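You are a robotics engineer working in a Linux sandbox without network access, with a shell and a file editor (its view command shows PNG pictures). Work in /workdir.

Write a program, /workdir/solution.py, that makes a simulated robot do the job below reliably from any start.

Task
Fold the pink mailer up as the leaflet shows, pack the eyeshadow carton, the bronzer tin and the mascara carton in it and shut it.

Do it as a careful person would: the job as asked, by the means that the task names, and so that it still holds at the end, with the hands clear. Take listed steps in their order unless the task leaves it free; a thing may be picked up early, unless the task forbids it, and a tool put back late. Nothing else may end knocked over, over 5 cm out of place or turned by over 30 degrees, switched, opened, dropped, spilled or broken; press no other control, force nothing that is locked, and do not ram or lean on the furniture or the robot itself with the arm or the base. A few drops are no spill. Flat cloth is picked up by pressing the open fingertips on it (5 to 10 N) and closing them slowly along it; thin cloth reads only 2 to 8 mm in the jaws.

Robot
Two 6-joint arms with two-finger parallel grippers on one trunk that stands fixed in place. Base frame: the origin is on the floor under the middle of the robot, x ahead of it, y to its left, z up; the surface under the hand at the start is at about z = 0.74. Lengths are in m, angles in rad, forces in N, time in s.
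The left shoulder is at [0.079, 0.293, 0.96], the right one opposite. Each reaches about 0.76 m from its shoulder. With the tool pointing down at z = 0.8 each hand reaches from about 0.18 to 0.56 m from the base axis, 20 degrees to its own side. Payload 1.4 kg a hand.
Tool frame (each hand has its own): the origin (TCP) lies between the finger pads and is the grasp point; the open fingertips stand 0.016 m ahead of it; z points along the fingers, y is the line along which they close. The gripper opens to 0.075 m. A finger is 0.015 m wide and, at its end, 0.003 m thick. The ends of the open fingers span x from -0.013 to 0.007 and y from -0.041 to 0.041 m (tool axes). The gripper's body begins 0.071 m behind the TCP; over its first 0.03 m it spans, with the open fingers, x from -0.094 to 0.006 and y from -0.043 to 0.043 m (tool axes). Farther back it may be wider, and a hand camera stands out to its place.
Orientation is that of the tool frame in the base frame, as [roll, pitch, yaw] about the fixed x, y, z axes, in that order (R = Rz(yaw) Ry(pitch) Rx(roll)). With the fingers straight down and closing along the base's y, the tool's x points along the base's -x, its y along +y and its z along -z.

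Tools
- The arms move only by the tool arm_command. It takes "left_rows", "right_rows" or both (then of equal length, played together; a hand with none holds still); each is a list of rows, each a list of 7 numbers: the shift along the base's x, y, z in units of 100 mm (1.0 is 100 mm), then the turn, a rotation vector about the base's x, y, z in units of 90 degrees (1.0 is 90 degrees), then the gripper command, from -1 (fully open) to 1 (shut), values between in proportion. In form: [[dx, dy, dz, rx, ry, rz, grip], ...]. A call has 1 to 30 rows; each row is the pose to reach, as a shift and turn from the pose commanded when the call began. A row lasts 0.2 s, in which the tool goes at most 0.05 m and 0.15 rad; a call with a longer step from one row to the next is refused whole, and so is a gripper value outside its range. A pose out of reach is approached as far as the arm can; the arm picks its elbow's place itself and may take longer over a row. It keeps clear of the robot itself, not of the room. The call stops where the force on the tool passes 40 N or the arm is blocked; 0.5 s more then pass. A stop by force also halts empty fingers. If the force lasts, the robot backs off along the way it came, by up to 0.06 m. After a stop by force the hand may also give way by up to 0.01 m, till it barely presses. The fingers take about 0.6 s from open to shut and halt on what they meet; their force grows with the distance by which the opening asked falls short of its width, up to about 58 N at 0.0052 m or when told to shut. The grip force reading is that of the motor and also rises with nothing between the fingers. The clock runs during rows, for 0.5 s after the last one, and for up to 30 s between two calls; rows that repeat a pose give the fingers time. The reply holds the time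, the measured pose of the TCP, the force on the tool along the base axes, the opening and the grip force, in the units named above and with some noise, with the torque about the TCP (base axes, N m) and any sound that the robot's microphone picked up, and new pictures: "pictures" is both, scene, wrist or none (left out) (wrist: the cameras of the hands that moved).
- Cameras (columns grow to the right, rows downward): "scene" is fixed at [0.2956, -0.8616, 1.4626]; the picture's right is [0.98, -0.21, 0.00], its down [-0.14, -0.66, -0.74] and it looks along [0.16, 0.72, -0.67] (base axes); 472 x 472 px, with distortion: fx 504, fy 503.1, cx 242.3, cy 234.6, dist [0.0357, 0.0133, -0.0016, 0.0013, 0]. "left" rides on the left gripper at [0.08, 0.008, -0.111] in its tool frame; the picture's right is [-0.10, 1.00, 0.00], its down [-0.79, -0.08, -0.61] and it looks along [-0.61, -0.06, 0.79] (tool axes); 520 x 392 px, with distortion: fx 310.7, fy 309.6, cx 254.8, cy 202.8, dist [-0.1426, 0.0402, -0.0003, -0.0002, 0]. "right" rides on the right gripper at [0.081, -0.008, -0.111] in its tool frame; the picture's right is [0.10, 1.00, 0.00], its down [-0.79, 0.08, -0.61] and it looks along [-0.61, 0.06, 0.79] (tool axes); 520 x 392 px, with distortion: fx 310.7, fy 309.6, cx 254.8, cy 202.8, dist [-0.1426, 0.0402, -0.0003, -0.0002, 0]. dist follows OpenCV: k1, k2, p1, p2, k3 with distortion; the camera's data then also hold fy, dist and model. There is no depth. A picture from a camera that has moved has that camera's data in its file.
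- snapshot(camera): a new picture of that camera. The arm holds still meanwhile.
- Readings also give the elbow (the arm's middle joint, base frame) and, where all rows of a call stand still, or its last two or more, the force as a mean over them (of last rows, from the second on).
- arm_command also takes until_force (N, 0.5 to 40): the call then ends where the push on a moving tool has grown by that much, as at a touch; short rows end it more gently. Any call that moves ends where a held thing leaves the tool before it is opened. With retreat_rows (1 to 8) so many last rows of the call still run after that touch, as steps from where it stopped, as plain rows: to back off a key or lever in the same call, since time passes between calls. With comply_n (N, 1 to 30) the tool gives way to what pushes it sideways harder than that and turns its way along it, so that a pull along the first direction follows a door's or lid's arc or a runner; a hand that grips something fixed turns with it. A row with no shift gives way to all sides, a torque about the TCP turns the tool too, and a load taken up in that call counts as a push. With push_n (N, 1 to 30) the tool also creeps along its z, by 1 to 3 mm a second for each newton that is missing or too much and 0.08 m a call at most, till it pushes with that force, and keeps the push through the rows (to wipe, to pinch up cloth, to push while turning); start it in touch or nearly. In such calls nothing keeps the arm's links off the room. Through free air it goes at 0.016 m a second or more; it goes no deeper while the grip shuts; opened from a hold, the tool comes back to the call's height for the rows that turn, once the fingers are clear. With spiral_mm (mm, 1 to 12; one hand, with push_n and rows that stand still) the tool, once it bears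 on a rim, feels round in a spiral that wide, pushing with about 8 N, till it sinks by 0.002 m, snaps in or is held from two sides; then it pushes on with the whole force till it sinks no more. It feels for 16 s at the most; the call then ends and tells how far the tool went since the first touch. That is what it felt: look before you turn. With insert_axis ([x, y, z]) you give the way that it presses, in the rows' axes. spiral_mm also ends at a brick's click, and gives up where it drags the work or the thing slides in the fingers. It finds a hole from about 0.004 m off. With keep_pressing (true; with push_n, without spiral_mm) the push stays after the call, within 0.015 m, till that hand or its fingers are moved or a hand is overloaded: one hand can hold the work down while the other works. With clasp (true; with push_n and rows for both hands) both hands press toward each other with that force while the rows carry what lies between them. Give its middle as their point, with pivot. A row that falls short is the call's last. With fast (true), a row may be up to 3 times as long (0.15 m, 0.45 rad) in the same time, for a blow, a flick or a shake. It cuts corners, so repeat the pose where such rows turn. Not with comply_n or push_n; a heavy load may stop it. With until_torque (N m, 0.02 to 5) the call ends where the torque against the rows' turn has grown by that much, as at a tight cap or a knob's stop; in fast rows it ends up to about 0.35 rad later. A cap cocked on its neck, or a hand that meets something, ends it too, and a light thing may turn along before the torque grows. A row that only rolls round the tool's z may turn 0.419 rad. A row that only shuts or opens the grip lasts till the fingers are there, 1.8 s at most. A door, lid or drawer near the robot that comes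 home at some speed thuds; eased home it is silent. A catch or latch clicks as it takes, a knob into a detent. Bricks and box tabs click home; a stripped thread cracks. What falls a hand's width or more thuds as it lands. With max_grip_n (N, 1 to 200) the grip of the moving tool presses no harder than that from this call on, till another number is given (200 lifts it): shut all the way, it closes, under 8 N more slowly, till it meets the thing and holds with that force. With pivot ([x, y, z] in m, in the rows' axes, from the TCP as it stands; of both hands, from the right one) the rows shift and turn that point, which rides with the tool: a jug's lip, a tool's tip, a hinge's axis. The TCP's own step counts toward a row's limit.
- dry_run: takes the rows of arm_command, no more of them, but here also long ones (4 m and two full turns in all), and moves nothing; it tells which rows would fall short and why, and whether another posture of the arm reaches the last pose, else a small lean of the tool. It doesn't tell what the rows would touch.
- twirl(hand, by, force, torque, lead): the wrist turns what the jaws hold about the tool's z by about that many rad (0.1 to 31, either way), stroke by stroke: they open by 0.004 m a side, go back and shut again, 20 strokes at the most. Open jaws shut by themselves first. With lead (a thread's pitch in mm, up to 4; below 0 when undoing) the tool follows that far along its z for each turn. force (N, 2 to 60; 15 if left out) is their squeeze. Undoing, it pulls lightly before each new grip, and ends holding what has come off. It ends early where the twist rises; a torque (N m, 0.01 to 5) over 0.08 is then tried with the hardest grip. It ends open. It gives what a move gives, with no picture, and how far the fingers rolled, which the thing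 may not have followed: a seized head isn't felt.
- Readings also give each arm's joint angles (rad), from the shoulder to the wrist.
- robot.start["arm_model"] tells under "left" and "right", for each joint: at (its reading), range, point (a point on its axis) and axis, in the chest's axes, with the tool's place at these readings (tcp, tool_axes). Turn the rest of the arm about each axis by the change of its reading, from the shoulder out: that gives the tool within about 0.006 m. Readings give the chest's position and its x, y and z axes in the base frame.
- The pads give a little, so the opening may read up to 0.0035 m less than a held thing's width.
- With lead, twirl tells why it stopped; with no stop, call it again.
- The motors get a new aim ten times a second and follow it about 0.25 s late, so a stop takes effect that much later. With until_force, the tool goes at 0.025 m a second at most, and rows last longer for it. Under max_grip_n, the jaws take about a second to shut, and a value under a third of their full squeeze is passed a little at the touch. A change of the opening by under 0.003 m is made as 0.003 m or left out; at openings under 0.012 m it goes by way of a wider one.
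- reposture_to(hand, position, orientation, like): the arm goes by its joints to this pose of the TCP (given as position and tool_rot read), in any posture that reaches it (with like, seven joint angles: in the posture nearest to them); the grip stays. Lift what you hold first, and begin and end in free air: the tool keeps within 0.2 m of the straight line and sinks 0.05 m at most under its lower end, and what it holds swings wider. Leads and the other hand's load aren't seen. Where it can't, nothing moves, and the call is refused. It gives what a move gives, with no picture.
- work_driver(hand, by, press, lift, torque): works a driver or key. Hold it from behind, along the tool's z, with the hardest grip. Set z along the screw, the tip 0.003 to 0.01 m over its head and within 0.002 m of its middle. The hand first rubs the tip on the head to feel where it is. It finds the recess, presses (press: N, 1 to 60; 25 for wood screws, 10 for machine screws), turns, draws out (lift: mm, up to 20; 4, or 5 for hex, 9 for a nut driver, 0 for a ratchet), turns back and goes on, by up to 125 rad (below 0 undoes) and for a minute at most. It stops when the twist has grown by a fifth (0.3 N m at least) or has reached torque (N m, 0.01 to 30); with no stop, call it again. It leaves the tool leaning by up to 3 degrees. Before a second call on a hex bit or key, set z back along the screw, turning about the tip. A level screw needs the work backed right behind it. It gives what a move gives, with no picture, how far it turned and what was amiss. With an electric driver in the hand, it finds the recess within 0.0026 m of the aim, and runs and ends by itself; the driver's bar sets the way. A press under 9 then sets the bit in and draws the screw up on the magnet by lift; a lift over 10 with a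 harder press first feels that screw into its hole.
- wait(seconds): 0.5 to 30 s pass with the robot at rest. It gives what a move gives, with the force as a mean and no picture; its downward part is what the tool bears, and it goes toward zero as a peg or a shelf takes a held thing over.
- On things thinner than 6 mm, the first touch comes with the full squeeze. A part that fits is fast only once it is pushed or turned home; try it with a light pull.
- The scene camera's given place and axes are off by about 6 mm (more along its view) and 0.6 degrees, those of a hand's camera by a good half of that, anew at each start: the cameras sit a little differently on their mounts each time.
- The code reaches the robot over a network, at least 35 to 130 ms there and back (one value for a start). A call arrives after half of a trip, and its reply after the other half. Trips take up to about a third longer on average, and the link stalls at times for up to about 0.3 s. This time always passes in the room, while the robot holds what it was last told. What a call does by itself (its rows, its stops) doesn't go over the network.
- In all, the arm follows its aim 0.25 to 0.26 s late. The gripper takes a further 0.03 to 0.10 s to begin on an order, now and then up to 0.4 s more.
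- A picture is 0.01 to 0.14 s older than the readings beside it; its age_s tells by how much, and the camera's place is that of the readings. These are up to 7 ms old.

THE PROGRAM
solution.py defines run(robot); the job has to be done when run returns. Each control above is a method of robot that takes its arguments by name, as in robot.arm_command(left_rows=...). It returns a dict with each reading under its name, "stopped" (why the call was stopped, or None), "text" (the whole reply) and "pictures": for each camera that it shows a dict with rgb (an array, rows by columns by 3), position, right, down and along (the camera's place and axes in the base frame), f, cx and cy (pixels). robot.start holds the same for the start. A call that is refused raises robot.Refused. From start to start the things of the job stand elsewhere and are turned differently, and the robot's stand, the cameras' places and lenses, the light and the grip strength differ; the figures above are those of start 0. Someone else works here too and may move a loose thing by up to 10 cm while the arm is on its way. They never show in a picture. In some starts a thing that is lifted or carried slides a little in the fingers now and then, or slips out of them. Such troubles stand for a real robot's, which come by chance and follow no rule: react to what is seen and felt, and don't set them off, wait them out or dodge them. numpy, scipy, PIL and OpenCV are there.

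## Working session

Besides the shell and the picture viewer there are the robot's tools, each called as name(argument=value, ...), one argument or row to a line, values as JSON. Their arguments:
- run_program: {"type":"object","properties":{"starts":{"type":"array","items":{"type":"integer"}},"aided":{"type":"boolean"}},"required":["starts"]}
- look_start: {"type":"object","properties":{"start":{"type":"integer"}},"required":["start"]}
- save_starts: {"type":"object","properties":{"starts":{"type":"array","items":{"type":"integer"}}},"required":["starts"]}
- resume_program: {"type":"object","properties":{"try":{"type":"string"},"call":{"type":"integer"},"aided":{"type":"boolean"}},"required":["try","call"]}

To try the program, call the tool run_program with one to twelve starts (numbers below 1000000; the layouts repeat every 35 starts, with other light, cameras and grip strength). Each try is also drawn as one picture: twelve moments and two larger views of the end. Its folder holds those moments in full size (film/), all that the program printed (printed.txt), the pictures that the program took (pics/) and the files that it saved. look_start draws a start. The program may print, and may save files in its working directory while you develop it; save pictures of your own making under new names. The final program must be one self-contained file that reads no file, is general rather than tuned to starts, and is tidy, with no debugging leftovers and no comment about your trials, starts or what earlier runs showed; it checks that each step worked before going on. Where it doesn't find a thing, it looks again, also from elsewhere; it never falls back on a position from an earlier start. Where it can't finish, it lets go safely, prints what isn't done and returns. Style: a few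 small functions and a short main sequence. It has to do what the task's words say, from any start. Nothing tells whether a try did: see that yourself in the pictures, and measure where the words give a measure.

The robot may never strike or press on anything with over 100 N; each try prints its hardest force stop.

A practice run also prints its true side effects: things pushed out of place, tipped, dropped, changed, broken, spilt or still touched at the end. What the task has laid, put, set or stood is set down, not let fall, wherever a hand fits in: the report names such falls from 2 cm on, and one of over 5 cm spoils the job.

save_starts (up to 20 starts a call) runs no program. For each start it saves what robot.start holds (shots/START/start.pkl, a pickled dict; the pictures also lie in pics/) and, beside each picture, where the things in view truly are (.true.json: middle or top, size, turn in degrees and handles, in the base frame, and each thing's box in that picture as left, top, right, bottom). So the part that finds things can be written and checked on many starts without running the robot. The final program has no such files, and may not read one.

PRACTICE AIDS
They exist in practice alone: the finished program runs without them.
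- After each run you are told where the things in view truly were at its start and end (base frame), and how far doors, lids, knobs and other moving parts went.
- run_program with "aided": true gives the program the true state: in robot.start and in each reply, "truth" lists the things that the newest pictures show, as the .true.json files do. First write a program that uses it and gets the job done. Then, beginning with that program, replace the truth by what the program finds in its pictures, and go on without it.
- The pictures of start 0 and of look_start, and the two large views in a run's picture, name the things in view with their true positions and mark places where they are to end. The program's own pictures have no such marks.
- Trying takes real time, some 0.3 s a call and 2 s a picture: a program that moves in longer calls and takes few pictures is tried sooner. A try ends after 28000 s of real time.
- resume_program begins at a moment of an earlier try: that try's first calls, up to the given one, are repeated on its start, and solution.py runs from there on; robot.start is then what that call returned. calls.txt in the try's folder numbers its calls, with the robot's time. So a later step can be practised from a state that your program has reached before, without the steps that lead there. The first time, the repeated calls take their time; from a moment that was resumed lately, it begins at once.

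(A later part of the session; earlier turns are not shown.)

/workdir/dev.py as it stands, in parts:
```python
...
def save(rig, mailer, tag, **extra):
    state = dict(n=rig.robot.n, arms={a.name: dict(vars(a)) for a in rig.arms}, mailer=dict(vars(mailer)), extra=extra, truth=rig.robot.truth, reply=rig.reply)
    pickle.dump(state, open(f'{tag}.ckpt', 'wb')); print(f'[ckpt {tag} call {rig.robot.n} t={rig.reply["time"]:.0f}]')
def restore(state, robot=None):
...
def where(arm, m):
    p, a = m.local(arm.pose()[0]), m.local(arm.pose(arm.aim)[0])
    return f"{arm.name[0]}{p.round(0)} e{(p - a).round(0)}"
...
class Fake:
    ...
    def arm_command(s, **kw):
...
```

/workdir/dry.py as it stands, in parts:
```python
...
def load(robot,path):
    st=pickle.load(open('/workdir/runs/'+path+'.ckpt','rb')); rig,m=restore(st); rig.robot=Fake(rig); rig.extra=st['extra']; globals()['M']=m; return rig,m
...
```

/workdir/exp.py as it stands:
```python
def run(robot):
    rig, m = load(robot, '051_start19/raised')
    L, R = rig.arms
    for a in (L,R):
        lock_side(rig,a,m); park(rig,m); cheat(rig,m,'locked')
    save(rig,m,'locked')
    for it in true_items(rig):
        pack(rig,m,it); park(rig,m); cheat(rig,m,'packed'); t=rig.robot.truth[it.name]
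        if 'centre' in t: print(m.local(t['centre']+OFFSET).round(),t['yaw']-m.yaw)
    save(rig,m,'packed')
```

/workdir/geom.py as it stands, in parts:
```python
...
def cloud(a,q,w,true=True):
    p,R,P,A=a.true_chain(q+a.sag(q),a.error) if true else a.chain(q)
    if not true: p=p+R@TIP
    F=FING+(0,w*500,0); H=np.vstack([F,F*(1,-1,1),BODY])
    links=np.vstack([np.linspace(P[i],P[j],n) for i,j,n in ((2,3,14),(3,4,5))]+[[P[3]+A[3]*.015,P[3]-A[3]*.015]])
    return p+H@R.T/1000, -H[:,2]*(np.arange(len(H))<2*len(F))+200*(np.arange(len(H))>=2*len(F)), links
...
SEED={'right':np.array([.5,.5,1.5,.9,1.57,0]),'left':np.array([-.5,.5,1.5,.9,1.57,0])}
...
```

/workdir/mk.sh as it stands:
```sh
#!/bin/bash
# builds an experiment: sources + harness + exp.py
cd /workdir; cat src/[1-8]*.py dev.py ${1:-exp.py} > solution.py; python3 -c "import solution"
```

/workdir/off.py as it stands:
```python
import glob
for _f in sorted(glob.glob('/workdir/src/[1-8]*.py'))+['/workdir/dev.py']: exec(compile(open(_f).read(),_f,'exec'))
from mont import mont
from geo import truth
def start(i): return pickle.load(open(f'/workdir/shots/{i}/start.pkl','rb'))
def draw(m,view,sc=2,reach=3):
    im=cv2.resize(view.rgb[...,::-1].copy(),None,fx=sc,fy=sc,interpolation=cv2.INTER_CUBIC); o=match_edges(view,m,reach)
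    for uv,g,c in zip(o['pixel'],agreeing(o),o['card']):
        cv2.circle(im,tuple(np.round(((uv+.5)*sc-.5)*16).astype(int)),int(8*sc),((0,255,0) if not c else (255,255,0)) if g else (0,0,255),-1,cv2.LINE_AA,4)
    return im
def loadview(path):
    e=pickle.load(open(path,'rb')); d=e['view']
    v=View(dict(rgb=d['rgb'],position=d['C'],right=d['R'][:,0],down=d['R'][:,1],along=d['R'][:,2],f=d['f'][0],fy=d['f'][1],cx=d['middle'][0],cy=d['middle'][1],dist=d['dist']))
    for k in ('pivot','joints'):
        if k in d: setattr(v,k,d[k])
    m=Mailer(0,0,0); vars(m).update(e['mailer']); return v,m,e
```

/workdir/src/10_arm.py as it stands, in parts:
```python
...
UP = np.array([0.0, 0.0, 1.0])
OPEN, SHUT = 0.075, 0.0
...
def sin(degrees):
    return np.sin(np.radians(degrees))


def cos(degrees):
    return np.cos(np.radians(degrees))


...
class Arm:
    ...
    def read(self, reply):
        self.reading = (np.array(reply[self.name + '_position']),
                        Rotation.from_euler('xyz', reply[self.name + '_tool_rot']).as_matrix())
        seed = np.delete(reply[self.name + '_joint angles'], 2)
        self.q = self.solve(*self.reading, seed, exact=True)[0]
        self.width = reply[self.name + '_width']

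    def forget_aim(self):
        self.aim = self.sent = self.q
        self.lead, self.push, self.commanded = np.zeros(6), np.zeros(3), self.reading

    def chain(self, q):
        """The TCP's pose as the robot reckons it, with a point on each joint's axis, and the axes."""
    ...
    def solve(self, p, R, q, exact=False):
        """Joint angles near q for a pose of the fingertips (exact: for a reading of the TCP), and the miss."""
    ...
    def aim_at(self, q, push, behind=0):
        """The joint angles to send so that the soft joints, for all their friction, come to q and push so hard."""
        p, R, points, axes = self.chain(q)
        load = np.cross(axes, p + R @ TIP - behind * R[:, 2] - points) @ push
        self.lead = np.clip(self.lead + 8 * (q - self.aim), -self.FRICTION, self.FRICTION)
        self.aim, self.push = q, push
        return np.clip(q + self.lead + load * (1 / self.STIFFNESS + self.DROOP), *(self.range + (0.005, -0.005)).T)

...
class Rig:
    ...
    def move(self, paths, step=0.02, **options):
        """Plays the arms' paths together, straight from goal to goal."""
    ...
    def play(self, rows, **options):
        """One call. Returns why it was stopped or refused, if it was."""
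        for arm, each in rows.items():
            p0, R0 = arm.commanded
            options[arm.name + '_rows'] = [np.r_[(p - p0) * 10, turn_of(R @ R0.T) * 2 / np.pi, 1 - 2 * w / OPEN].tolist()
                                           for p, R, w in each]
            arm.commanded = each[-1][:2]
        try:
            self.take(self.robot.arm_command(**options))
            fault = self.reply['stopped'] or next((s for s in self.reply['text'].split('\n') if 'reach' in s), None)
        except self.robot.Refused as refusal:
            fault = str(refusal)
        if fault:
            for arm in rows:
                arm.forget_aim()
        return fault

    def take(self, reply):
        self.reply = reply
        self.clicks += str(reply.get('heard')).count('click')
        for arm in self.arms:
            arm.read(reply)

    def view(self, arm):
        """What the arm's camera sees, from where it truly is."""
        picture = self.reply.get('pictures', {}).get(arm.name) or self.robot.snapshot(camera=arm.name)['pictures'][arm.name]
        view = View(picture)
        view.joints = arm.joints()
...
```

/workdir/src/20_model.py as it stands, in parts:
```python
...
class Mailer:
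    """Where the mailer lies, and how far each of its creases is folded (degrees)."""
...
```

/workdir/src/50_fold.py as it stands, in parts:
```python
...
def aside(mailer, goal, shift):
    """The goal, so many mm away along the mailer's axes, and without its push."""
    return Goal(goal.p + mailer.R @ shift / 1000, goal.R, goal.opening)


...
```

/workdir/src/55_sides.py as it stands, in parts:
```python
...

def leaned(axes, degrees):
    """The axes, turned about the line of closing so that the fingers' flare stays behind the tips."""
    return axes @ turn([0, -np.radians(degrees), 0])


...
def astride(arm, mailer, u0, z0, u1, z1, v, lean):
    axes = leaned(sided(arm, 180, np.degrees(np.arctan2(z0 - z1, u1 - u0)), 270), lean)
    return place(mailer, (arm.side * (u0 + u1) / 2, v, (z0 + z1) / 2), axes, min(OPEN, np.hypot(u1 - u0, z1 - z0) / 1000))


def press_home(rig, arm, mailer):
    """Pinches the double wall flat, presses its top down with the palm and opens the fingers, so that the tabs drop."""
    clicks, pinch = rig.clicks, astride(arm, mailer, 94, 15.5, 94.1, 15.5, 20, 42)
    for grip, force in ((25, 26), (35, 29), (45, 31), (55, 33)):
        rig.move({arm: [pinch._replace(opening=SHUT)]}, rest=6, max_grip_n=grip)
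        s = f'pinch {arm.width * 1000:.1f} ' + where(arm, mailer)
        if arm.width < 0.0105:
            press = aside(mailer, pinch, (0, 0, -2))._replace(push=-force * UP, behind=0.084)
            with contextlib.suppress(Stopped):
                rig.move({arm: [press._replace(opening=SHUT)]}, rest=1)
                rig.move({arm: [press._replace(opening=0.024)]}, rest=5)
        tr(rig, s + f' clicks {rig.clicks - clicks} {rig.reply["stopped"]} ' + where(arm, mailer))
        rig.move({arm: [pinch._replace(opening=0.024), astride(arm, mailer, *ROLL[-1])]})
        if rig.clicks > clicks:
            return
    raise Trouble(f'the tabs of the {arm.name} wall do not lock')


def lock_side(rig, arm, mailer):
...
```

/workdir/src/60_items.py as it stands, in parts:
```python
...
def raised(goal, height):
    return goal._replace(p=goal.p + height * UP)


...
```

```bash
cd /workdir && cat runs/049_start19/printed.txt | cut -c1-200 | head -20; cat > t1.py <<'E'
exec(open('/workdir/geom.py').read())
rig,m=restore(pickle.load(open('runs/051_start19/raised.ckpt','rb')))
for a,c in ((rig.left,(.378,-.0135,-91)),(rig.right,(.3795,-.003,-91)),(rig.left,(.40,0,-90))):
    m=Mailer(*c)
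    g=astride(a,m,94,13.5,94.1,13.5,20,42)
    for F in (0,29):
        q,e=a.solve(g.p,g.R,SEED[a.name]); a.aim=q; a.lead=np.zeros(6); s=a.aim_at(q,-F*UP,.084)
        P,d,l=cloud(a,s,.0,False); p,R,J,A=a.chain(s)
        print(a.name,F,s.round(2),'tcp',p.round(3),'minx',P[P[:,0].argmin()].round(3),'J',J[2:].round(3).tolist())
E
python3 t1.py; grep -rh "robot's body" runs/*/printed.txt | cut -c1-200 | head
```

```text
G22 w9.0 r[90. 20. 21.] e[-5.  2.  2.][] [90.3, 68.3, 111.7] 1
[ckpt flush call 177 t=450]
F15 w9.0 r[86. 21. 20.] e[-9.  1.  6.][] [90.3, 68.4, 111.6] 0
F25 w9.0 r[88. 17. 14.] e[-7. -3. -0.][] [90.3, 68.9, 111.2] 0
F33 w9.0 r[87. 17. 14.] e[-8. -3. -0.][] [90.3, 69.8, 110.3] 0
G25 w9.0 r[88. 17. 13.] e[-7. -3. -1.][] [90.3, 70.1, 109.9] 0
G55 w9.0 r[88. 17. 14.] e[-7. -3. -0.][] [90.3, 70.4, 109.7] 0
G3 w9.0 r[88. 17. 14.] e[-7. -3. -0.][] [90.3, 70.7, 109.4] 0
['heard: click, click', 'heard']
25 w24.9 r[89. 19. 13.] e[-6. -1. -1.][] [89.5, 85.5, 93.9] 4
left 0 [ 0.71  0.5   2.28 -0.29  2.01  0.63] tcp [0.397 0.073 0.776] minx [0.228 0.093 0.8  ] J [[0.171, 0.204, 1.192], [0.279, 0.111, 0.984], [0.337, 0.061, 0.949], [0.338, 0.081, 0.9]]
left 29 [ 0.71  0.63  2.37 -0.05  1.97  0.62] tcp [0.299 0.149 0.699] minx [0.152 0.108 0.779] J [[0.194, 0.185, 1.173], [0.265, 0.124, 0.939], [0.305, 0.09, 0.874], [0.29, 0.121, 0.834]]
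right 0 [ 0.68  0.48  2.32 -0.31  2.01  0.58] tcp [ 0.398 -0.09   0.775] minx [ 0.228 -0.111  0.8  ] J [[0.17, -0.211, 1.194], [0.278, -0.123, 0.984], [0.338, -0.075, 0.949], [0.338, -0.095, 0.9]]
right 29 [ 0.68  0.61  2.4  -0.07  1.96  0.58] tcp [ 0.298 -0.159  0.702] minx [ 0.15  -0.121  0.781] J [[0.193, -0.192, 1.176], [0.264, -0.134, 0.941], [0.305, -0.1, 0.876], [0.289, -0.131, 0.837]]
left 0 [ 0.64  0.52  2.25 -0.3   1.99  0.59] tcp [0.419 0.088 0.775] minx [0.249 0.105 0.799] J [[0.181, 0.209, 1.189], [0.297, 0.123, 0.983], [0.359, 0.077, 0.949], [0.359, 0.094, 0.899]]
left 29 [ 0.64  0.66  2.34 -0.05  1.94  0.58] tcp [0.313 0.159 0.695] minx [0.167 0.165 0.787] J [[0.205, 0.191, 1.169], [0.282, 0.134, 0.935], [0.325, 0.102, 0.871], [0.306, 0.132, 0.831]]
<run_path>.Trouble: right hand out of reach, approached as far as the arm can: row 3 (row 3: the arm would meet the robot's body; short by 0.009 m and 0.07 rad)
<run_path>.Trouble: right hand out of reach, approached as far as the arm can: row 4 (row 4: the arm would meet the robot's body; short by 0.014 m and 0.0 rad)
<run_path>.Trouble: right hand out of reach, approached as far as the arm can: row 14 (row 14: the arm would meet the robot's body; short by 0.022 m and 0.017 rad)
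<run_path>.Trouble: right hand out of reach, approached as far as the arm can: row 2 (row 2: the arm would meet the robot's body; short by 0.009 m and 0.052 rad)
<run_path>.Stopped: left hand out of reach, approached as far as the arm can: row 1 (row 1: the arm would meet the robot's body; short by 0.012 m and 0.052 rad)
```

View /workdir/runs/052_start19/film.png

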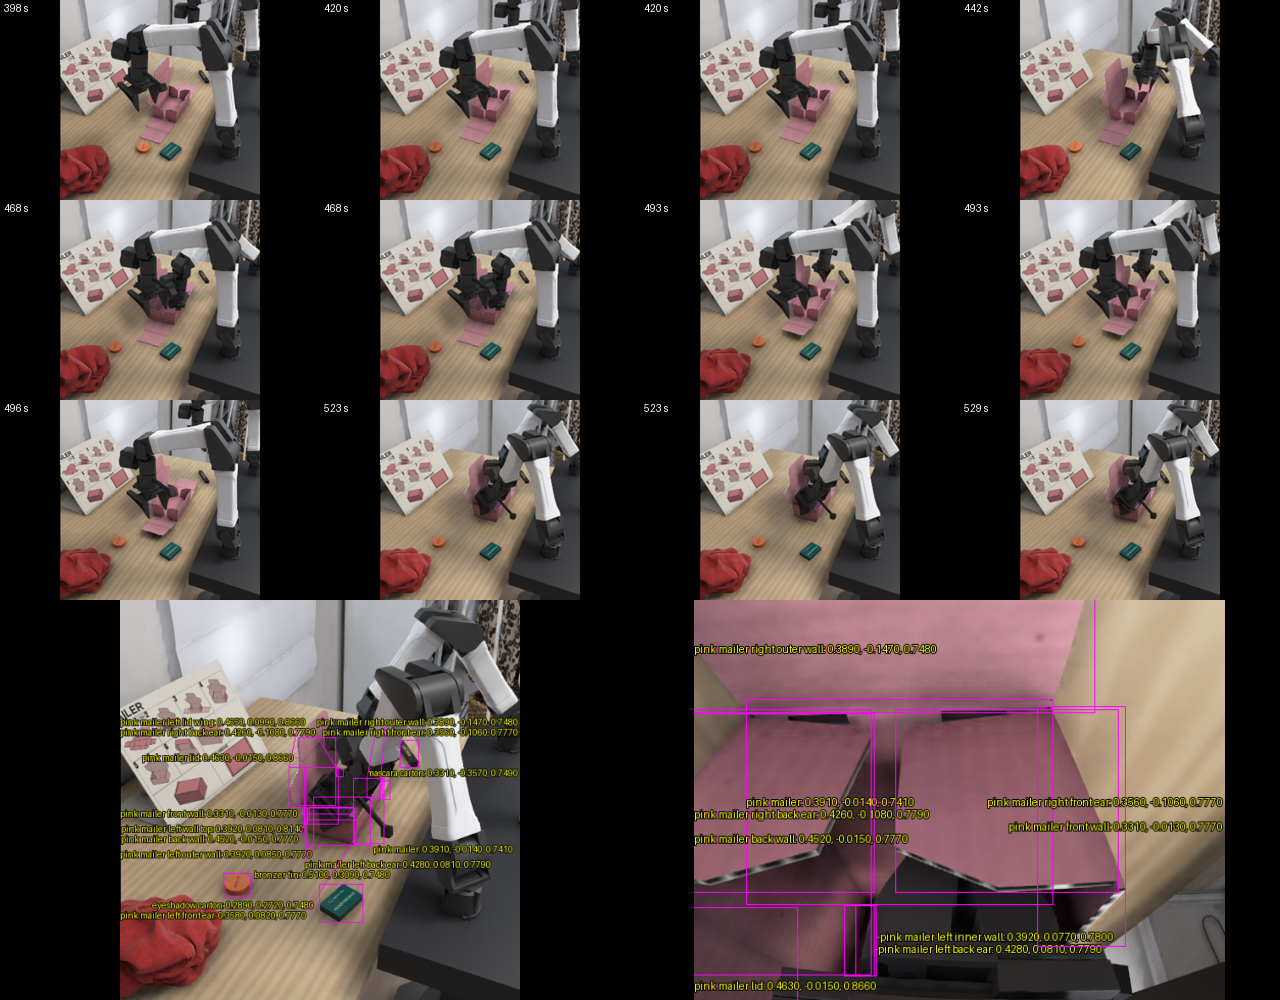

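```bash
cd /workdir && python3 - <<'E'
s=open('src/10_arm.py').read()
old=s[s.index("        try:\n            self.take(self.robot.arm_command"):s.index("    def take(self, reply)")]
new='''        try:
            self.take(self.robot.arm_command(**options))
            fault = self.reply['stopped'] or next((s for s in self.reply['text'].split('\\n') if 'reach' in s), None)
        except self.robot.Refused as refusal:
            fault = str(refusal)
        for arm in rows if fault else ():
            if 'now the measured one' not in fault:
                self.stand(arm)
            arm.forget_aim()
        return fault

    def stand(self, arm):
        """Makes the pose that the arm has its commanded one."""
        with contextlib.suppress(self.robot.Refused):
            self.take(self.robot.reposture_to(hand=arm.name, position=self.reply[arm.name + '_position'],
                                              orientation=self.reply[arm.name + '_tool_rot'], like=self.reply[arm.name + '_joint angles']))

'''
s=s.replace(old,new)
open('src/10_arm.py','w').write(s)
s=open('src/55_sides.py').read()
s=s.replace("HOME","WIDE").replace("def leaned(","WIDE = Mailer(0.415, 0, -90)  # where a hand that leans over a side wall stays clear of the robot\n\n\ndef leaned(")
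s=s.replace("((25, 26), (35, 29), (45, 31), (55, 33))","((36, 28), (45, 31), (55, 33), (55, 33))")
open('src/55_sides.py','w').write(s)
E
grep -rh "left the tool" runs/*/printed.txt | cut -c1-260 | head -3
sed -i "s/    for a in (L,R):/    carry(rig,L,m,WIDE,(0,0,6)); park(rig,m); cheat(rig,m,'moved'); save(rig,m,'moved')\n    for a in (L,R):/" exp.py; ./mk.sh; python3 dry.py
```

```text
<run_path>.Trouble: stopped in row 7 (right hand): the held thing left the tool; the commanded pose is now the measured one
carry:78 l:front=-0
carry:88 l:front=0
lock_side:131 l:LIW=-1
lock_side:132 l:LIW=-1
lock_side:133 hands=-2 l:LIW=-1
lock_side:131 r:RIW=-1
lock_side:132 r:RIW=-1
lock_side:133 r:RIW=-1 hands=0
travel put:50 0.0s end room -22 ball 26
put:53 l:front=2
dry ok
```

resume_program(
  try="051_start19",
  call=200,
  aided=true,
)

```text
start 19: the program crashed; ended at 553 s after 25 calls; force stops 0; side effects: gift is still touched; gift left roll is still touched; picture: runs/053_start19/film.png
truly, at the start (base frame, m): pink mailer middle [0.379, -0.035, 0.741], turned -87.0 degrees; eyeshadow carton middle [0.289, 0.272, 0.748], turned 73.0 degrees; pink mailer inside top [0.383, -0.035, 0.743], turned -87.0 degrees; bronzer tin middle [0.4, 0.297, 0.748], turned -75.0 degrees; mascara carton middle [0.331, -0.357, 0.749], turned -54.0 degrees; pink mailer right front ear middle [0.295, -0.16, 0.741], turned to -0.0 degrees (shut 90.0, open 0.0); pink mailer left front ear middle [0.283, 0.08, 0.741], turned to -0.0 degrees (shut 90.0, open 0.0); pink mailer left wall top middle [0.37, 0.137, 0.741], turned to 0.0 degrees (shut 90.0, open 0.0); pink mailer left outer wall middle [0.372, 0.099, 0.741], turned to -0.0 degrees (shut 90.0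, open 0.0); pink mailer left inner wall middle [0.368, 0.176, 0.741], turned to 0.0 degrees (shut 90.0, open 0.0); pink mailer right outer wall middle [0.386, -0.169, 0.741], turned to -0.0 degrees (shut 90.0, open 0.0); pink mailer front wall middle [0.288, -0.04, 0.741], turned to 0.0 degrees (shut 90.0, open 0.0); pink mailer right wall top middle [0.388, -0.208, 0.741], turned to 0.0 degrees (shut 90.0, open 0.0); pink mailer right inner wall middle [0.39, -0.246, 0.741], turned to 0.0 degrees (shut 90.0, open 0.0); pink mailer left back ear middle [0.464, 0.089, 0.741], turned to 0.0 degrees (shut 90.0, open 0.0); pink mailer right back ear middle [0.476, -0.15, 0.741], turned to 0.0 degrees (shut 90.0, open 0.0)
truly, at the end (base frame, m): pink mailer middle [0.427, -0.002, 0.741], turned -91.0 degrees; eyeshadow carton middle [0.289, 0.272, 0.748], turned 73.0 degrees; bronzer tin middle [0.511, 0.284, 0.748], turned -73.0 degrees; mascara carton middle [0.331, -0.357, 0.749], turned -54.0 degrees; pink mailer left inner wall middle [0.428, 0.089, 0.78], turned to 109.2 degrees (shut 90.0, open 0.0); pink mailer left outer wall middle [0.428, 0.096, 0.777], turned to 89.9 degrees (shut 90.0, open 0.0); pink mailer left back ear middle [0.464, 0.093, 0.779], turned to 89.5 degrees (shut 90.0, open 0.0); pink mailer right front ear middle [0.392, -0.094, 0.777], turned to 95.3 degrees (shut 90.0, open 0.0); pink mailer left wall top middle [0.428, 0.093, 0.814], turned to 69.4 degrees (shut 90.0, open 0.0); pink mailer left front ear middle [0.394, 0.093, 0.777], turned to 89.5 degrees (shut 90.0, open 0.0); pink mailer right back ear middle [0.462, -0.096, 0.779], turned to 92.9 degrees (shut 90.0, open 0.0); pink mailer front wall middle [0.368, -0.001, 0.777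], turned to 85.6 degrees (shut 90.0, open 0.0); pink mailer right outer wall middle [0.426, -0.135, 0.748], turned to 10.9 degrees (shut 90.0, open 0.0); pink mailer back wall middle [0.488, -0.003, 0.777], turned to 82.3 degrees (shut 90.0, open 0.0); pink mailer left lid wing middle [0.501, 0.11, 0.866], turned to 0.0 degrees (shut 90.0, open 0.0); pink mailer lid middle [0.5, -0.003, 0.866], turned to 0.5 degrees (shut 90.0, open 0.0)
truly, parts that move: pink mailer right front ear turns from 90 (shut) to 0 (open) degrees: -0 at the start, -0 to 95.3 on the way, 95.3 at the end; pink mailer left front ear turns from 90 (shut) to 0 (open) degrees: -0 at the start, -0 to 95.1 on the way, 89.5 at the end; pink mailer left wall top turns from 90 (shut) to 0 (open) degrees: 0 at the start, 0 to 75.3 on the way, 69.4 at the end; pink mailer left outer wall turns from 90 (shut) to 0 (open) degrees: -0 at the start, -0 to 90.6 on the way, 89.9 at the end; pink mailer left inner wall turns from 90 (shut) to 0 (open) degrees: 0 at the start, 0 to 110.6 on the way, 109.2 at the end; pink mailer right outer wall turns from 90 (shut) to 0 (open) degrees: -0 at the start, -0 to 11.1 on the way, 10.9 at the end; pink mailer front wall turns from 90 (shut) to 0 (open) degrees: 0 at the start, 0 to 92.1 on the way, 85.6 at the end; pink mailer right wall top turns from 90 (shut) to 0 (open) degrees: 0 at the start, 0 to 1 on the way, 0.9 at the end
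pinched 2.7 l[ -2. -60.  44.] e[-2. -1. -3.] @390,-13,0,-90,0 BW=80 FW=86 LBE=92 LFE=95 LOW=12 RBE=93 RFE=95 ROW=11
== moved @427,-1,0,-90,0
[ckpt moved call 210 t=512]
rolled w33.3 l[-82.  18.  19.] e[ 4. -2.  4.] LFE=91 LIW=83 LOW=89 LWT=75
pinch 8.7 l[-93.  19.  20.] e[-1.  0.  5.] clicks 0 None l[-84.  18.  15.] e[10. -2.  2.] BW=82 LBE=90 LIW=109 LWT=70
pinch 8.4 l[-92.  23.  21.] e[0. 4. 7.] clicks 0 None l[-83.  22.  16.] e[11.  2.  3.] 
Traceback (most recent call last):
  File "solution.py", line 1242, in run
    lock_side(rig,a,m); park(rig,m); cheat(rig,m,'locked')
    ~~~~~~~~~^^^^^^^^^
  File "solution.py", line 1059, in lock_side
    press_home(rig, arm, mailer)
    ~~~~~~~~~~^^^^^^^^^^^^^^^^^^
  File "solution.py", line 1039, in press_home
    rig.move({arm: [pinch._replace(opening=0.024), astride(arm, mailer, *ROLL[-1])]})
    ~~~~~~~~^^^^^^^^^^^^^^^^^^^^^^^^^^^^^^^^^^^^^^^^^^^^^^^^^^^^^^^^^^^^^^^^^^^^^^^^^
  File "solution.py", line 212, in move
    got_to = self.follow(knots, **options)
  File "solution.py", line 232, in follow
    raise Stopped(fault)
<run_path>.Stopped: stopped in row 3 (left hand): the arm was blocked (hand on something outside); the commanded pose is now the measured one
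```

```bash
cd /workdir && ls runs/049_start19/; sed -n '/^def run/,$p' runs/049_start19/solution.py 2>/dev/null; cat runs/053_start19/calls.txt | tail -16; for r in 045 046 047 048; do cut -c1-150 runs/${r}_start19/printed.txt | head -14; done
```

```text
calls.txt
film
film.png
flush.ckpt
pics
printed.txt
solution.py
view001.pkl
view002.pkl
view003.pkl
view004.pkl
view005.pkl
view006.pkl
view007.pkl
view008.pkl
def run(robot):
    rig, m = load(robot, '046_start19/watch')
    L, R = rig.arms
    arm, s, mailer = R, 1, m
    def astride(u0, z0, u1, z1, opening=None, lean=28, v=0):
        axes = leaned(sided(arm, 180, np.degrees(np.arctan2(z0 - z1, u1 - u0)), 270), lean)
        return place(mailer, (s * (u0 + u1) / 2, v, (z0 + z1) / 2), axes, min(OPEN, np.hypot(u1 - u0, z1 - z0) / 1000) if opening is None else opening)
    def show(t):
        rig.take(rig.robot.wait(seconds=.5)); logview(rig,m,rig.view(L),t); T=rig.robot.truth
        print(f'{t} w{arm.width * 1000:.1f} ' + where(arm, mailer) + heard(rig), [T['right '+k]['now'] for k in ('outer wall','wall top','inner wall')],T['pink mailer'].get('tilt'))
    def move(g,**k):
        rig.move({arm:[g]},**k)
        if heard(rig)!='[]': print(heard(rig))
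    rig.move({L:[place(m,(-85,-3,85),aimed(0,22,180),OPEN)]})
    move(astride(79,19,106,21,None,42,20),step=.006,rest=2)
    g=astride(89,19.5,103,20.5,SHUT,42,20)
    move(g,rest=6,max_grip_n=22); show('G22')
    move(g,rest=3,max_grip_n=3)
    save(rig,m,'flush')
    g=astride(88,13.5,102,14.5,SHUT,42,20)
    for F in (15,25,33):
        move(g._replace(push=-F*UP,behind=.084),rest=2,step=.005); show(f'F{F}')
    g=g._replace(push=-28*UP,behind=.084)
    for G in (25,55,3):
        move(g,rest=5,max_grip_n=G); show(f'G{G}')
    move(g._replace(opening=.025),rest=5); show(f'25')
210 512.3 s snapshot
211 514.8 s arm_command
212 518.0 s arm_command
213 520.6 s arm_command
214 524.8 s arm_command
215 526.2 s arm_command
216 532.8 s arm_command
217 534.5 s arm_command
218 536.5 s arm_command
219 539.2 s arm_command
220 541.2 s arm_command
221 544.7 s arm_command
222 546.7 s arm_command
223 549.7 s arm_command
224 551.7 s arm_command
225 553.1 s arm_command
roll w20.7 r[88. 16. 19.] e[-2. -4. -1.][] @390,17,0,-89,0 BW=82 FW=86 LBE=92 LFE=95 RBE=89 RFE=90 RIW=91 ROW=89 RWT=78
[ckpt rolled call 168 t=438]
G35 w8.7 r[92. 16. 20.] e[ 0. -2.  0.][] RIW=111 RWT=69
13 w12.6 r[91. 17. 20.] e[-3. -3. -0.][] RIW=108
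F5 w12.6 r[92. 18. 19.] e[-5. -3.  6.][] 
F12 w12.6 r[89. 18. 19.] e[-6. -2.  6.][] 
F20 w12.9 r[91. 17. 15.] e[-4. -3.  2.][] 
G15 w11.7 r[91. 16. 15.] e[-4. -4.  2.][] 
G35 w9.6 r[91. 16. 15.] e[-4. -4.  2.][] RIW=110
13 w12.6 r[91. 16. 15.] e[-4. -4.  2.][] 
opened w30.6 r[89. 20. 21.] e[-5.  0.  1.][] 
==  RBE=86 RIW=65 ROW=51 RWT=44
[ckpt sideR call 179 t=456]
before w20.7 r[89. 16. 20.] e[-1. -4. -0.][] [89.2, 77.9, 91.3]
[ckpt watch call 171 t=443]
G15 w8.7 r[91. 19. 20.] e[-2.  0.  0.][] [90.0, 69.6, 110.5]
G22 w8.7 r[91. 19. 20.] e[-3. -1. -0.][] [90.0, 69.6, 110.4]
G35 w8.7 r[91. 19. 20.] e[-3. -1. -0.][] [90.0, 69.6, 110.4]
G4 w8.7 r[92. 19. 20.] e[-2. -1. -0.][] [90.0, 69.6, 110.4]
13 w12.6 r[92. 19. 20.] e[-3. -1.  0.][] [89.7, 68.9, 107.6]
F20 w12.9 r[91. 18. 16.] e[-4. -2.  3.][] [89.8, 69.7, 107.0]
F27 w12.9 r[91. 18. 15.] e[-4. -2.  2.][] [89.7, 69.8, 107.0]
G8 w10.8 r[91. 18. 14.] e[-4. -2.  1.][] [90.2, 69.2, 108.8]
G20 w10.2 r[91. 18. 14.] e[-4. -2.  1.][] [90.4, 68.9, 109.3]
slant w34.8 r[96.  9. 18.] e[-0.  1. -1.][] [89.8, 74.8, 93.9] 0
G7 w21.3 r[97. 10. 18.] e[-1.  3.  0.][] [90.3, 68.9, 111.1] 0
G12 w21.3 r[98. 10. 18.] e[-2.  2.  0.][] [90.3, 68.9, 111.1] 0
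G18 w20.4 r[98. 11. 18.] e[-3.  3.  0.][] [90.4, 68.4, 111.6] 0
G28 w16.8 r[88. 13. 19.] e[-12.   5.   2.][] [90.4, 61.1, 118.6] 1
down w16.5 r[84. 12. 17.] e[-16.   4.  -0.][] [90.4, 60.9, 118.8] 0
down G8 w17.1 r[85. 12. 17.] e[-16.   4.  -1.][] [90.3, 67.0, 112.9] 0
open w50.1 r[102.   6.  17.] e[ 2. -2. -3.][] [87.5, 54.6, 88.5] 0
slant w31.8 r[94. 20. 18.] e[-0.  0. -0.][] [89.5, 76.7, 90.0] 0
G10 w21.0 r[94. 21. 20.] e[-3.  3.  2.][] [90.5, 70.0, 103.9] 1
F12 w20.4 r[92. 22. 20.] e[-7.  2.  5.][] [90.4, 69.8, 104.8] 0
F20 w20.7 r[92. 22. 18.] e[-6.  2.  3.][] [90.4, 69.8, 104.8] 0
F28 w20.7 r[92. 20. 14.] e[-6. -0. -1.][] [90.4, 69.8, 105.0] 0
F34 w20.7 r[93. 21. 14.] e[-5.  1. -1.][] [90.2, 70.1, 104.8] 0
G12 w20.4 r[93. 20. 14.] e[-5. -0. -1.][] [90.4, 69.6, 105.4] 0
G25 w18.9 r[92. 20. 14.] e[-6. -0. -1.][] [90.5, 69.2, 106.3] 0
G3 w19.2 r[93. 20. 14.] e[-5.  0. -1.][] [90.4, 69.2, 106.4] 0
Traceback (most recent call last):
```

```bash
cd /workdir && cat >> dev.py <<'E'
def tab(rig, arm):
    T=rig.robot.truth; a,b,c=[T[arm.name+' '+k]['now'] for k in ('outer wall','wall top','inner wall')]
    return f"w{arm.width*1000:.1f} a{a:.1f} b{b:.1f} u{98.3+71.1*cos(a)+6.7*cos(a+b)+72*cos(a+b+c):.1f} z{71.1*sin(a)+6.7*sin(a+b)+72*sin(a+b+c):.1f} c{rig.clicks}"
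E
cat > exp.py <<'E'
def press_home(rig, arm, m):
    save(rig,m,'rolled')
    pinch = astride(arm, m, 94, 15.5, 94.1, 15.5, 20, 42)._replace(opening=SHUT)
    def go(t,g,**k):
        try: rig.move({arm:[g]},**k)
        except Stopped as e: print(str(e)[:70])
        print(t,tab(rig,arm),where(arm,m).split('e')[0])
        if rig.clicks: raise StopIteration
    def press(F,w=SHUT,du=0): return aside(m,pinch,(du*arm.side,0,-2))._replace(push=-F*UP,behind=.084,opening=w)
    try:
        go('G36',pinch,rest=6,max_grip_n=36)
        go('F10',press(10),rest=1); go('F18',press(18),rest=1); go('F28',press(28),rest=1)
        go('open',press(28,.024),rest=5)
        go('F10',press(10,.024)); go('F3',press(3,.024),rest=1)
        go('G22',press(3),rest=6,max_grip_n=22)
        go('F15 out',press(15,du=4),rest=1); go('F28',press(28,du=8),rest=1)
        go('open',press(28,.024,du=8),rest=5)
        go('G30',press(28,du=8),rest=6,max_grip_n=30)
        go('G55',press(28,du=8),rest=6,max_grip_n=55)
        go('open',press(28,.024,du=8),rest=5)
    except StopIteration: pass
    raise SystemExit
def run(robot):
    rig, m = load(robot, '053_start19/moved')
    L, R = rig.arms
    try: lock_side(rig,L,m)
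    except SystemExit: pass
E
./mk.sh
```

```text
(no output)
```

resume_program(
  try="053_start19",
  call=210,
  aided=true,
)

```text
start 19: the program ran to its end; ended at 562 s after 21 calls; force stops 0; side effects: gift is still touched; gift left side is still touched; gift left roll is still touched; picture: runs/054_start19/film.png
truly, at the start (base frame, m): pink mailer middle [0.379, -0.035, 0.741], turned -87.0 degrees; eyeshadow carton middle [0.289, 0.272, 0.748], turned 73.0 degrees; pink mailer inside top [0.383, -0.035, 0.743], turned -87.0 degrees; bronzer tin middle [0.4, 0.297, 0.748], turned -75.0 degrees; mascara carton middle [0.331, -0.357, 0.749], turned -54.0 degrees; pink mailer right front ear middle [0.295, -0.16, 0.741], turned to -0.0 degrees (shut 90.0, open 0.0); pink mailer left front ear middle [0.283, 0.08, 0.741], turned to -0.0 degrees (shut 90.0, open 0.0); pink mailer left wall top middle [0.37, 0.137, 0.741], turned to 0.0 degrees (shut 90.0, open 0.0); pink mailer left outer wall middle [0.372, 0.099, 0.741], turned to -0.0 degrees (shut 90.0, open 0.0); pink mailer left inner wall middle [0.368, 0.176, 0.741], turned to 0.0 degrees (shut 90.0, open 0.0); pink mailer right outer wall middle [0.386, -0.169, 0.741], turned to -0.0 degrees (shut 90.0, open 0.0); pink mailer front wall middle [0.288, -0.04, 0.741], turned to 0.0 degrees (shut 90.0, open 0.0); pink mailer right wall top middle [0.388, -0.208, 0.741], turned to 0.0 degrees (shut 90.0, open 0.0); pink mailer right inner wall middle [0.39, -0.246, 0.741], turned to 0.0 degrees (shut 90.0, open 0.0); pink mailer left back ear middle [0.464, 0.089, 0.741], turned to 0.0 degrees (shut 90.0, open 0.0); pink mailer right back ear middle [0.476, -0.15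, 0.741], turned to 0.0 degrees (shut 90.0, open 0.0)
truly, at the end (base frame, m): pink mailer middle [0.427, -0.002, 0.741], turned -90.0 degrees; eyeshadow carton middle [0.289, 0.272, 0.748], turned 73.0 degrees; bronzer tin middle [0.51, 0.281, 0.748], turned -72.0 degrees; mascara carton middle [0.331, -0.357, 0.749], turned -54.0 degrees; pink mailer left inner wall middle [0.428, 0.09, 0.78], turned to 109.0 degrees (shut 90.0, open 0.0); pink mailer left outer wall middle [0.428, 0.097, 0.777], turned to 89.8 degrees (shut 90.0, open 0.0); pink mailer left back ear middle [0.464, 0.093, 0.779], turned to 89.5 degrees (shut 90.0, open 0.0); pink mailer right front ear middle [0.392, -0.094, 0.777], turned to 95.3 degrees (shut 90.0, open 0.0); pink mailer left front ear middle [0.394, 0.094, 0.777], turned to 89.5 degrees (shut 90.0, open 0.0); pink mailer left wall top middle [0.428, 0.094, 0.814], turned to 69.6 degrees (shut 90.0, open 0.0); pink mailer right back ear middle [0.462, -0.095, 0.779], turned to 92.9 degrees (shut 90.0, open 0.0); pink mailer front wall middle [0.368, -0.001, 0.777], turned to 85.6 degrees (shut 90.0, open 0.0); pink mailer right outer wall middle [0.426, -0.135, 0.748], turned to 10.9 degrees (shut 90.0, open 0.0); pink mailer back wall middle [0.488, -0.002, 0.777], turned to 82.4 degrees (shut 90.0, open 0.0); pink mailer left lid wing middle [0.5, 0.111, 0.866], turned to 0.0 degrees (shut 90.0, open 0.0); pink mailer lid middle [0.5, -0.002, 0.866], turned to 0.5 degrees (shut 90.0, open 0.0)
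truly, parts that move: pink mailer right front ear turns from 90 (shut) to 0 (open) degrees: -0 at the start, -0 to 95.3 on the way, 95.3 at the end; pink mailer left front ear turns from 90 (shut) to 0 (open) degrees: -0 at the start, -0 to 95.1 on the way, 89.5 at the end; pink mailer left wall top turns from 90 (shut) to 0 (open) degrees: 0 at the start, 0 to 75 on the way, 69.6 at the end; pink mailer left outer wall turns from 90 (shut) to 0 (open) degrees: -0 at the start, -0 to 90.6 on the way, 89.8 at the end; pink mailer left inner wall turns from 90 (shut) to 0 (open) degrees: 0 at the start, 0 to 110.8 on the way, 109 at the end; pink mailer right outer wall turns from 90 (shut) to 0 (open) degrees: -0 at the start, -0 to 11.1 on the way, 10.9 at the end; pink mailer front wall turns from 90 (shut) to 0 (open) degrees: 0 at the start, 0 to 92.1 on the way, 85.6 at the end; pink mailer right wall top turns from 90 (shut) to 0 (open) degrees: 0 at the start, 0 to 1 on the way, 0.9 at the end
rolled w35.1 l[-83.  19.  20.] e[ 3. -1.  5.] @427,-1,0,-90,0 BW=82 FW=86 LBE=89 LFE=91 LIW=82 LOW=89 LWT=75 RBE=93 RFE=95 ROW=11
[ckpt rolled call 217 t=535]
G36 w8.7 a90.0 b69.2 u92.0 z1.5 c0 l[-93.  19.  20.] 
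F10 w8.7 a90.0 b69.2 u92.0 z1.5 c0 l[-91.  20.  20.] 
F18 w8.7 a90.0 b69.3 u92.2 z1.5 c0 l[-91.  20.  20.] 
F28 w8.7 a90.0 b69.4 u92.0 z1.5 c0 l[-91.  18.  15.] 
open w23.1 a89.8 b69.7 u90.3 z1.5 c0 l[-85.  18.  15.] 
F10 w23.4 a89.8 b69.6 u90.3 z1.5 c0 l[-85.  20.  20.] 
F3 w23.4 a89.8 b69.6 u90.3 z1.5 c0 l[-86.  20.  20.] 
G22 w8.7 a90.3 b69.5 u92.0 z1.4 c0 l[-93.  20.  20.] 
F15 out w8.7 a90.0 b69.6 u92.0 z1.4 c0 l[-91.  22.  21.] 
F28 w8.4 a89.9 b69.5 u92.0 z1.5 c0 l[-92.  20.  17.] 
open w22.8 a89.8 b69.6 u90.3 z1.5 c0 l[-85.  19.  17.] 
G30 w9.9 a89.9 b69.5 u90.6 z1.5 c0 l[-91.  17.  14.] 
G55 w9.0 a89.9 b70.8 u92.1 z1.3 c0 l[-91.  17.  14.] 
open w23.4 a89.8 b69.6 u90.3 z1.5 c0 l[-85.  17.  15.]
```

```bash
cd /workdir && cat > exp.py <<'E'
def run(robot):
    rig, m = load(robot, '054_start19/rolled')
    arm=rig.left
    pinch = astride(arm, m, 94, 15.5, 94.1, 15.5, 20, 42)._replace(opening=SHUT)
    def go(t,g,**k):
        try: rig.move({arm:[g]},**k)
        except Stopped as e: print(str(e)[:70])
        print(t,tab(rig,arm),where(arm,m).split('e')[0],np.round(rig.reply['left_force']))
        if rig.clicks: raise StopIteration
    def press(F,w=SHUT,du=0,dz=-2): return aside(m,pinch,(du*arm.side,0,dz))._replace(push=-F*UP,behind=.084,opening=w)
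    try:
        go('G36',pinch,rest=6,max_grip_n=36)
        go('F10',press(10),rest=1)
        go('open',press(10,.024),rest=5)
        go('F28',press(28,.024),rest=1); go('F34',press(34,.024),rest=1)
        for G in (22,30,36,42,48):
            go(f'G{G}',press(30),rest=6,max_grip_n=G)
        go('open',press(30,.024),rest=5)
        go('F0',press(0,.024),rest=1); go('up',press(0,.03,0,8),rest=3); go('up',press(0,.04,-8,25),rest=3)
    except StopIteration: pass
E
./mk.sh
```

```text
(no output)
```

resume_program(
  try="054_start19",
  call=217,
  aided=true,
)

```text
start 19: the program ran to its end; ended at 562 s after 14 calls; force stops 0; side effects: gift is still touched; gift left inner is still touched; picture: runs/055_start19/film.png
truly, at the start (base frame, m): pink mailer middle [0.379, -0.035, 0.741], turned -87.0 degrees; eyeshadow carton middle [0.289, 0.272, 0.748], turned 73.0 degrees; pink mailer inside top [0.383, -0.035, 0.743], turned -87.0 degrees; bronzer tin middle [0.4, 0.297, 0.748], turned -75.0 degrees; mascara carton middle [0.331, -0.357, 0.749], turned -54.0 degrees; pink mailer right front ear middle [0.295, -0.16, 0.741], turned to -0.0 degrees (shut 90.0, open 0.0); pink mailer left front ear middle [0.283, 0.08, 0.741], turned to -0.0 degrees (shut 90.0, open 0.0); pink mailer left wall top middle [0.37, 0.137, 0.741], turned to 0.0 degrees (shut 90.0, open 0.0); pink mailer left outer wall middle [0.372, 0.099, 0.741], turned to -0.0 degrees (shut 90.0, open 0.0); pink mailer left inner wall middle [0.368, 0.176, 0.741], turned to 0.0 degrees (shut 90.0, open 0.0); pink mailer right outer wall middle [0.386, -0.169, 0.741], turned to -0.0 degrees (shut 90.0, open 0.0); pink mailer front wall middle [0.288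, -0.04, 0.741], turned to 0.0 degrees (shut 90.0, open 0.0); pink mailer right wall top middle [0.388, -0.208, 0.741], turned to 0.0 degrees (shut 90.0, open 0.0); pink mailer right inner wall middle [0.39, -0.246, 0.741], turned to 0.0 degrees (shut 90.0, open 0.0); pink mailer left back ear middle [0.464, 0.089, 0.741], turned to 0.0 degrees (shut 90.0, open 0.0); pink mailer right back ear middle [0.476, -0.15, 0.741], turned to 0.0 degrees (shut 90.0, open 0.0)
truly, at the end (base frame, m): pink mailer middle [0.427, -0.002, 0.741], turned -90.0 degrees; eyeshadow carton middle [0.289, 0.272, 0.748], turned 73.0 degrees; pink mailer inside top [0.431, -0.002, 0.743], turned -90.0 degrees; bronzer tin middle [0.51, 0.281, 0.748], turned -72.0 degrees; mascara carton middle [0.331, -0.357, 0.749], turned -54.0 degrees; pink mailer left inner wall middle [0.427, 0.073, 0.787], turned to 83.3 degrees (shut 90.0, open 0.0); pink mailer left outer wall middle [0.428, 0.098, 0.777], turned to 87.8 degrees (shut 90.0, open 0.0); pink mailer left wall top middle [0.428, 0.096, 0.814], turned to 63.3 degrees (shut 90.0, open 0.0); pink mailer left back ear middle [0.463, 0.094, 0.778], turned to 89.1 degrees (shut 90.0, open 0.0); pink mailer right front ear middle [0.392, -0.094, 0.777], turned to 95.3 degrees (shut 90.0, open 0.0); pink mailer left front ear middle [0.394, 0.094, 0.777], turned to 89.4 degrees (shut 90.0, open 0.0); pink mailer right back ear middle [0.462, -0.095, 0.778], turned to 92.9 degrees (shut 90.0, open 0.0); pink mailer front wall middle [0.368, -0.001, 0.777], turned to 85.7 degrees (shut 90.0, open 0.0); pink mailer right outer wall middle [0.426, -0.135, 0.748], turned to 10.9 degrees (shut 90.0, open 0.0); pink mailer left lid wing middle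 [0.499, 0.111, 0.866], turned to 0.0 degrees (shut 90.0, open 0.0); pink mailer back wall middle [0.488, -0.002, 0.777], turned to 82.9 degrees (shut 90.0, open 0.0)
truly, parts that move: pink mailer right front ear turns from 90 (shut) to 0 (open) degrees: -0 at the start, -0 to 95.3 on the way, 95.3 at the end; pink mailer left front ear turns from 90 (shut) to 0 (open) degrees: -0 at the start, -0 to 95.1 on the way, 89.4 at the end; pink mailer left wall top turns from 90 (shut) to 0 (open) degrees: 0 at the start, 0 to 82.3 on the way, 63.3 at the end; pink mailer left outer wall turns from 90 (shut) to 0 (open) degrees: -0 at the start, -0 to 90.6 on the way, 87.8 at the end; pink mailer left inner wall turns from 90 (shut) to 0 (open) degrees: 0 at the start, 0 to 110.8 on the way, 83.3 at the end; pink mailer right outer wall turns from 90 (shut) to 0 (open) degrees: -0 at the start, -0 to 10.9 on the way, 10.9 at the end; pink mailer front wall turns from 90 (shut) to 0 (open) degrees: 0 at the start, 0 to 86 on the way, 85.7 at the end; pink mailer right wall top turns from 90 (shut) to 0 (open) degrees: 0 at the start, 0 to 0.9 on the way, 0.9 at the end
G36 w8.7 a90.0 b69.2 u92.0 z1.5 c0 l[-93.  19.  20.]  [ 1. -1.  4.]
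F10 w8.7 a90.0 b69.2 u92.0 z1.5 c0 l[-91.  20.  20.]  [-4. -2. 17.]
open w23.4 a89.1 b76.2 u74.8 z3.1 c0 l[-85.  20.  20.]  [-3. -1. 15.]
F28 w23.4 a89.0 b80.9 u75.0 z2.5 c0 l[-85.  19.  14.]  [ 1. -6. 29.]
F34 w23.1 a89.0 b82.3 u75.1 z2.3 c0 l[-84.  19.  14.]  [ 0. -5. 34.]
G22 w20.7 a89.2 b81.8 u77.1 z1.8 c0 l[-86.  19.  14.]  [-3. -1. 32.]
G30 w20.1 a89.2 b81.1 u77.6 z1.8 c0 l[-86.  19.  14.]  [-2. -2. 33.]
G36 w19.5 a89.2 b80.4 u78.2 z1.8 c0 l[-86.  18.  14.]  [-1. -1. 33.]
G42 w18.6 a89.2 b79.0 u79.2 z1.7 c0 l[-86.  18.  14.]  [-0. -2. 33.]
G48 w18.0 a89.2 b77.8 u79.9 z1.8 c0 l[-86.  18.  14.]  [-3.  0. 33.]
open w23.7 a89.2 b77.7 u79.9 z1.8 c0 l[-84.  18.  14.]  [-1. -2. 32.]
F0 w24.0 a89.2 b77.6 u79.6 z1.8 c0 l[-86.  20.  19.]  [-6.  2.  9.]
up w30.0 a89.0 b74.5 u73.2 z3.8 c0 l[-89.  21.  21.]  [ 1. -2. -2.]
up w39.9 a87.8 b63.3 u53.3 z15.7 c0 l[-84.  22.  41.]  [ 0.  0. -3.]
```

```bash
cd /workdir && cat > exp.py <<'E'
def run(robot):
    rig, m = load(robot, '054_start19/rolled')
    arm=rig.left
    pinch = astride(arm, m, 94, 17, 94.1, 17, 14, 35)._replace(opening=SHUT)
    def go(t,g,**k):
        try: rig.move({arm:[g]},**k)
        except Stopped as e: print(str(e)[:70])
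        print(t,tab(rig,arm),where(arm,m).split('e')[0],np.round(rig.reply['left_force']),rig.reply['left_grasp_force'])
        if rig.clicks: raise StopIteration
    def press(F,w=SHUT,du=0,dz=-7): return aside(m,pinch,(du*arm.side,0,dz))._replace(push=-F*UP,behind=.084,opening=w)
    try:
        go('lean',press(0,.033,-7,0),rest=1)
        for k in range(2):
            for G in (7,10,13,16,20,25,30):
                go(f'G{G}',pinch,rest=7,max_grip_n=G)
                if arm.width<.0095: break
            go('F15',press(15),rest=1); go('F25',press(25),rest=2); go('F32',press(32),rest=6)
            go('open',press(30,.02),rest=5)
            go('up',press(0,.02,-3,3),rest=1)
    except StopIteration: pass
E
./mk.sh
```

```text
(no output)
```

resume_program(
  try="054_start19",
  call=217,
  aided=true,
)

```text
start 19: the program ran to its end; ended at 547 s after 6 calls; force stops 0; side effects: gift is still touched; gift left side is still touched; gift left inner is still touched; gift flap is still touched; gift left roll is still touched; picture: runs/056_start19/film.png
truly, at the start (base frame, m): pink mailer middle [0.379, -0.035, 0.741], turned -87.0 degrees; eyeshadow carton middle [0.289, 0.272, 0.748], turned 73.0 degrees; pink mailer inside top [0.383, -0.035, 0.743], turned -87.0 degrees; bronzer tin middle [0.4, 0.297, 0.748], turned -75.0 degrees; mascara carton middle [0.331, -0.357, 0.749], turned -54.0 degrees; pink mailer right front ear middle [0.295, -0.16, 0.741], turned to -0.0 degrees (shut 90.0, open 0.0); pink mailer left front ear middle [0.283, 0.08, 0.741], turned to -0.0 degrees (shut 90.0, open 0.0); pink mailer left wall top middle [0.37, 0.137, 0.741], turned to 0.0 degrees (shut 90.0, open 0.0); pink mailer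 left outer wall middle [0.372, 0.099, 0.741], turned to -0.0 degrees (shut 90.0, open 0.0); pink mailer left inner wall middle [0.368, 0.176, 0.741], turned to 0.0 degrees (shut 90.0, open 0.0); pink mailer right outer wall middle [0.386, -0.169, 0.741], turned to -0.0 degrees (shut 90.0, open 0.0); pink mailer front wall middle [0.288, -0.04, 0.741], turned to 0.0 degrees (shut 90.0, open 0.0); pink mailer right wall top middle [0.388, -0.208, 0.741], turned to 0.0 degrees (shut 90.0, open 0.0); pink mailer right inner wall middle [0.39, -0.246, 0.741], turned to 0.0 degrees (shut 90.0, open 0.0); pink mailer left back ear middle [0.464, 0.089, 0.741], turned to 0.0 degrees (shut 90.0, open 0.0); pink mailer right back ear middle [0.476, -0.15, 0.741], turned to 0.0 degrees (shut 90.0, open 0.0)
truly, at the end (base frame, m): pink mailer middle [0.427, -0.001, 0.741], turned -90.0 degrees; eyeshadow carton middle [0.289, 0.272, 0.748], turned 73.0 degrees; bronzer tin middle [0.51, 0.281, 0.748], turned -72.0 degrees; mascara carton middle [0.331, -0.357, 0.749], turned -54.0 degrees; pink mailer left outer wall middle [0.427, 0.097, 0.777], turned to 89.7 degrees (shut 90.0, open 0.0); pink mailer left inner wall middle [0.427, 0.091, 0.779], turned to 99.0 degrees (shut 90.0, open 0.0); pink mailer left back ear middle [0.463, 0.094, 0.778], turned to 89.5 degrees (shut 90.0, open 0.0); pink mailer right front ear middle [0.394, -0.094, 0.777], turned to 95.3 degrees (shut 90.0, open 0.0); pink mailer left front ear middle [0.395, 0.094, 0.777], turned to 89.5 degrees (shut 90.0, open 0.0); pink mailer left wall top middle [0.427, 0.094, 0.813], turned to 81.3 degrees (shut 90.0, open 0.0); pink mailer right back ear middle [0.462, -0.095, 0.778], turned to 92.9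 degrees (shut 90.0, open 0.0); pink mailer front wall middle [0.369, -0.001, 0.777], turned to 87.8 degrees (shut 90.0, open 0.0); pink mailer right outer wall middle [0.426, -0.135, 0.748], turned to 10.9 degrees (shut 90.0, open 0.0); pink mailer back wall middle [0.488, -0.002, 0.777], turned to 83.1 degrees (shut 90.0, open 0.0); pink mailer left lid wing middle [0.498, 0.112, 0.866], turned to 0.0 degrees (shut 90.0, open 0.0); pink mailer right inner wall middle [0.426, -0.21, 0.764], turned to 1.0 degrees (shut 90.0, open 0.0)
truly, parts that move: pink mailer right front ear turns from 90 (shut) to 0 (open) degrees: -0 at the start, -0 to 95.3 on the way, 95.3 at the end; pink mailer left front ear turns from 90 (shut) to 0 (open) degrees: -0 at the start, -0 to 90.6 on the way, 89.5 at the end; pink mailer left wall top turns from 90 (shut) to 0 (open) degrees: 0 at the start, 0 to 81.3 on the way, 81.3 at the end; pink mailer left outer wall turns from 90 (shut) to 0 (open) degrees: -0 at the start, -0 to 90.1 on the way, 89.7 at the end; pink mailer left inner wall turns from 90 (shut) to 0 (open) degrees: 0 at the start, 0 to 110.6 on the way, 99 at the end; pink mailer right outer wall turns from 90 (shut) to 0 (open) degrees: -0 at the start, -0 to 10.9 on the way, 10.9 at the end; pink mailer front wall turns from 90 (shut) to 0 (open) degrees: 0 at the start, 0 to 87.8 on the way, 87.8 at the end; pink mailer right wall top turns from 90 (shut) to 0 (open) degrees: 0 at the start, 0 to 0 on the way, 0 at the end
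lean w32.4 a88.8 b74.6 u65.0 z6.8 c0 l[-82.  17.  21.]  [-3.  2.  1.] 0.8
G7 w15.6 a89.4 b72.9 u83.3 z1.7 c0 l[-90.  17.  19.]  [ 1. -1. -1.] 5.3
G10 w9.0 a90.0 b69.4 u92.0 z1.5 c0 l[-92.  17.  19.]  [ 2. -2. -0.] 9.2
F15 w9.3 a90.1 b71.0 u92.1 z1.3 c0 l[-92.  20.  15.]  [-1.  2. 18.] 9.2
F25 w9.0 a90.0 b74.5 u92.1 z0.9 c0 l[-93.  17.  10.]  [ 1.  0. 26.] 8.8
F32 w9.3 a89.7 b81.3 u92.1 z0.1 c2 l[-93.  18.   8.]  [ 1. -2. 30.] 9.2
```

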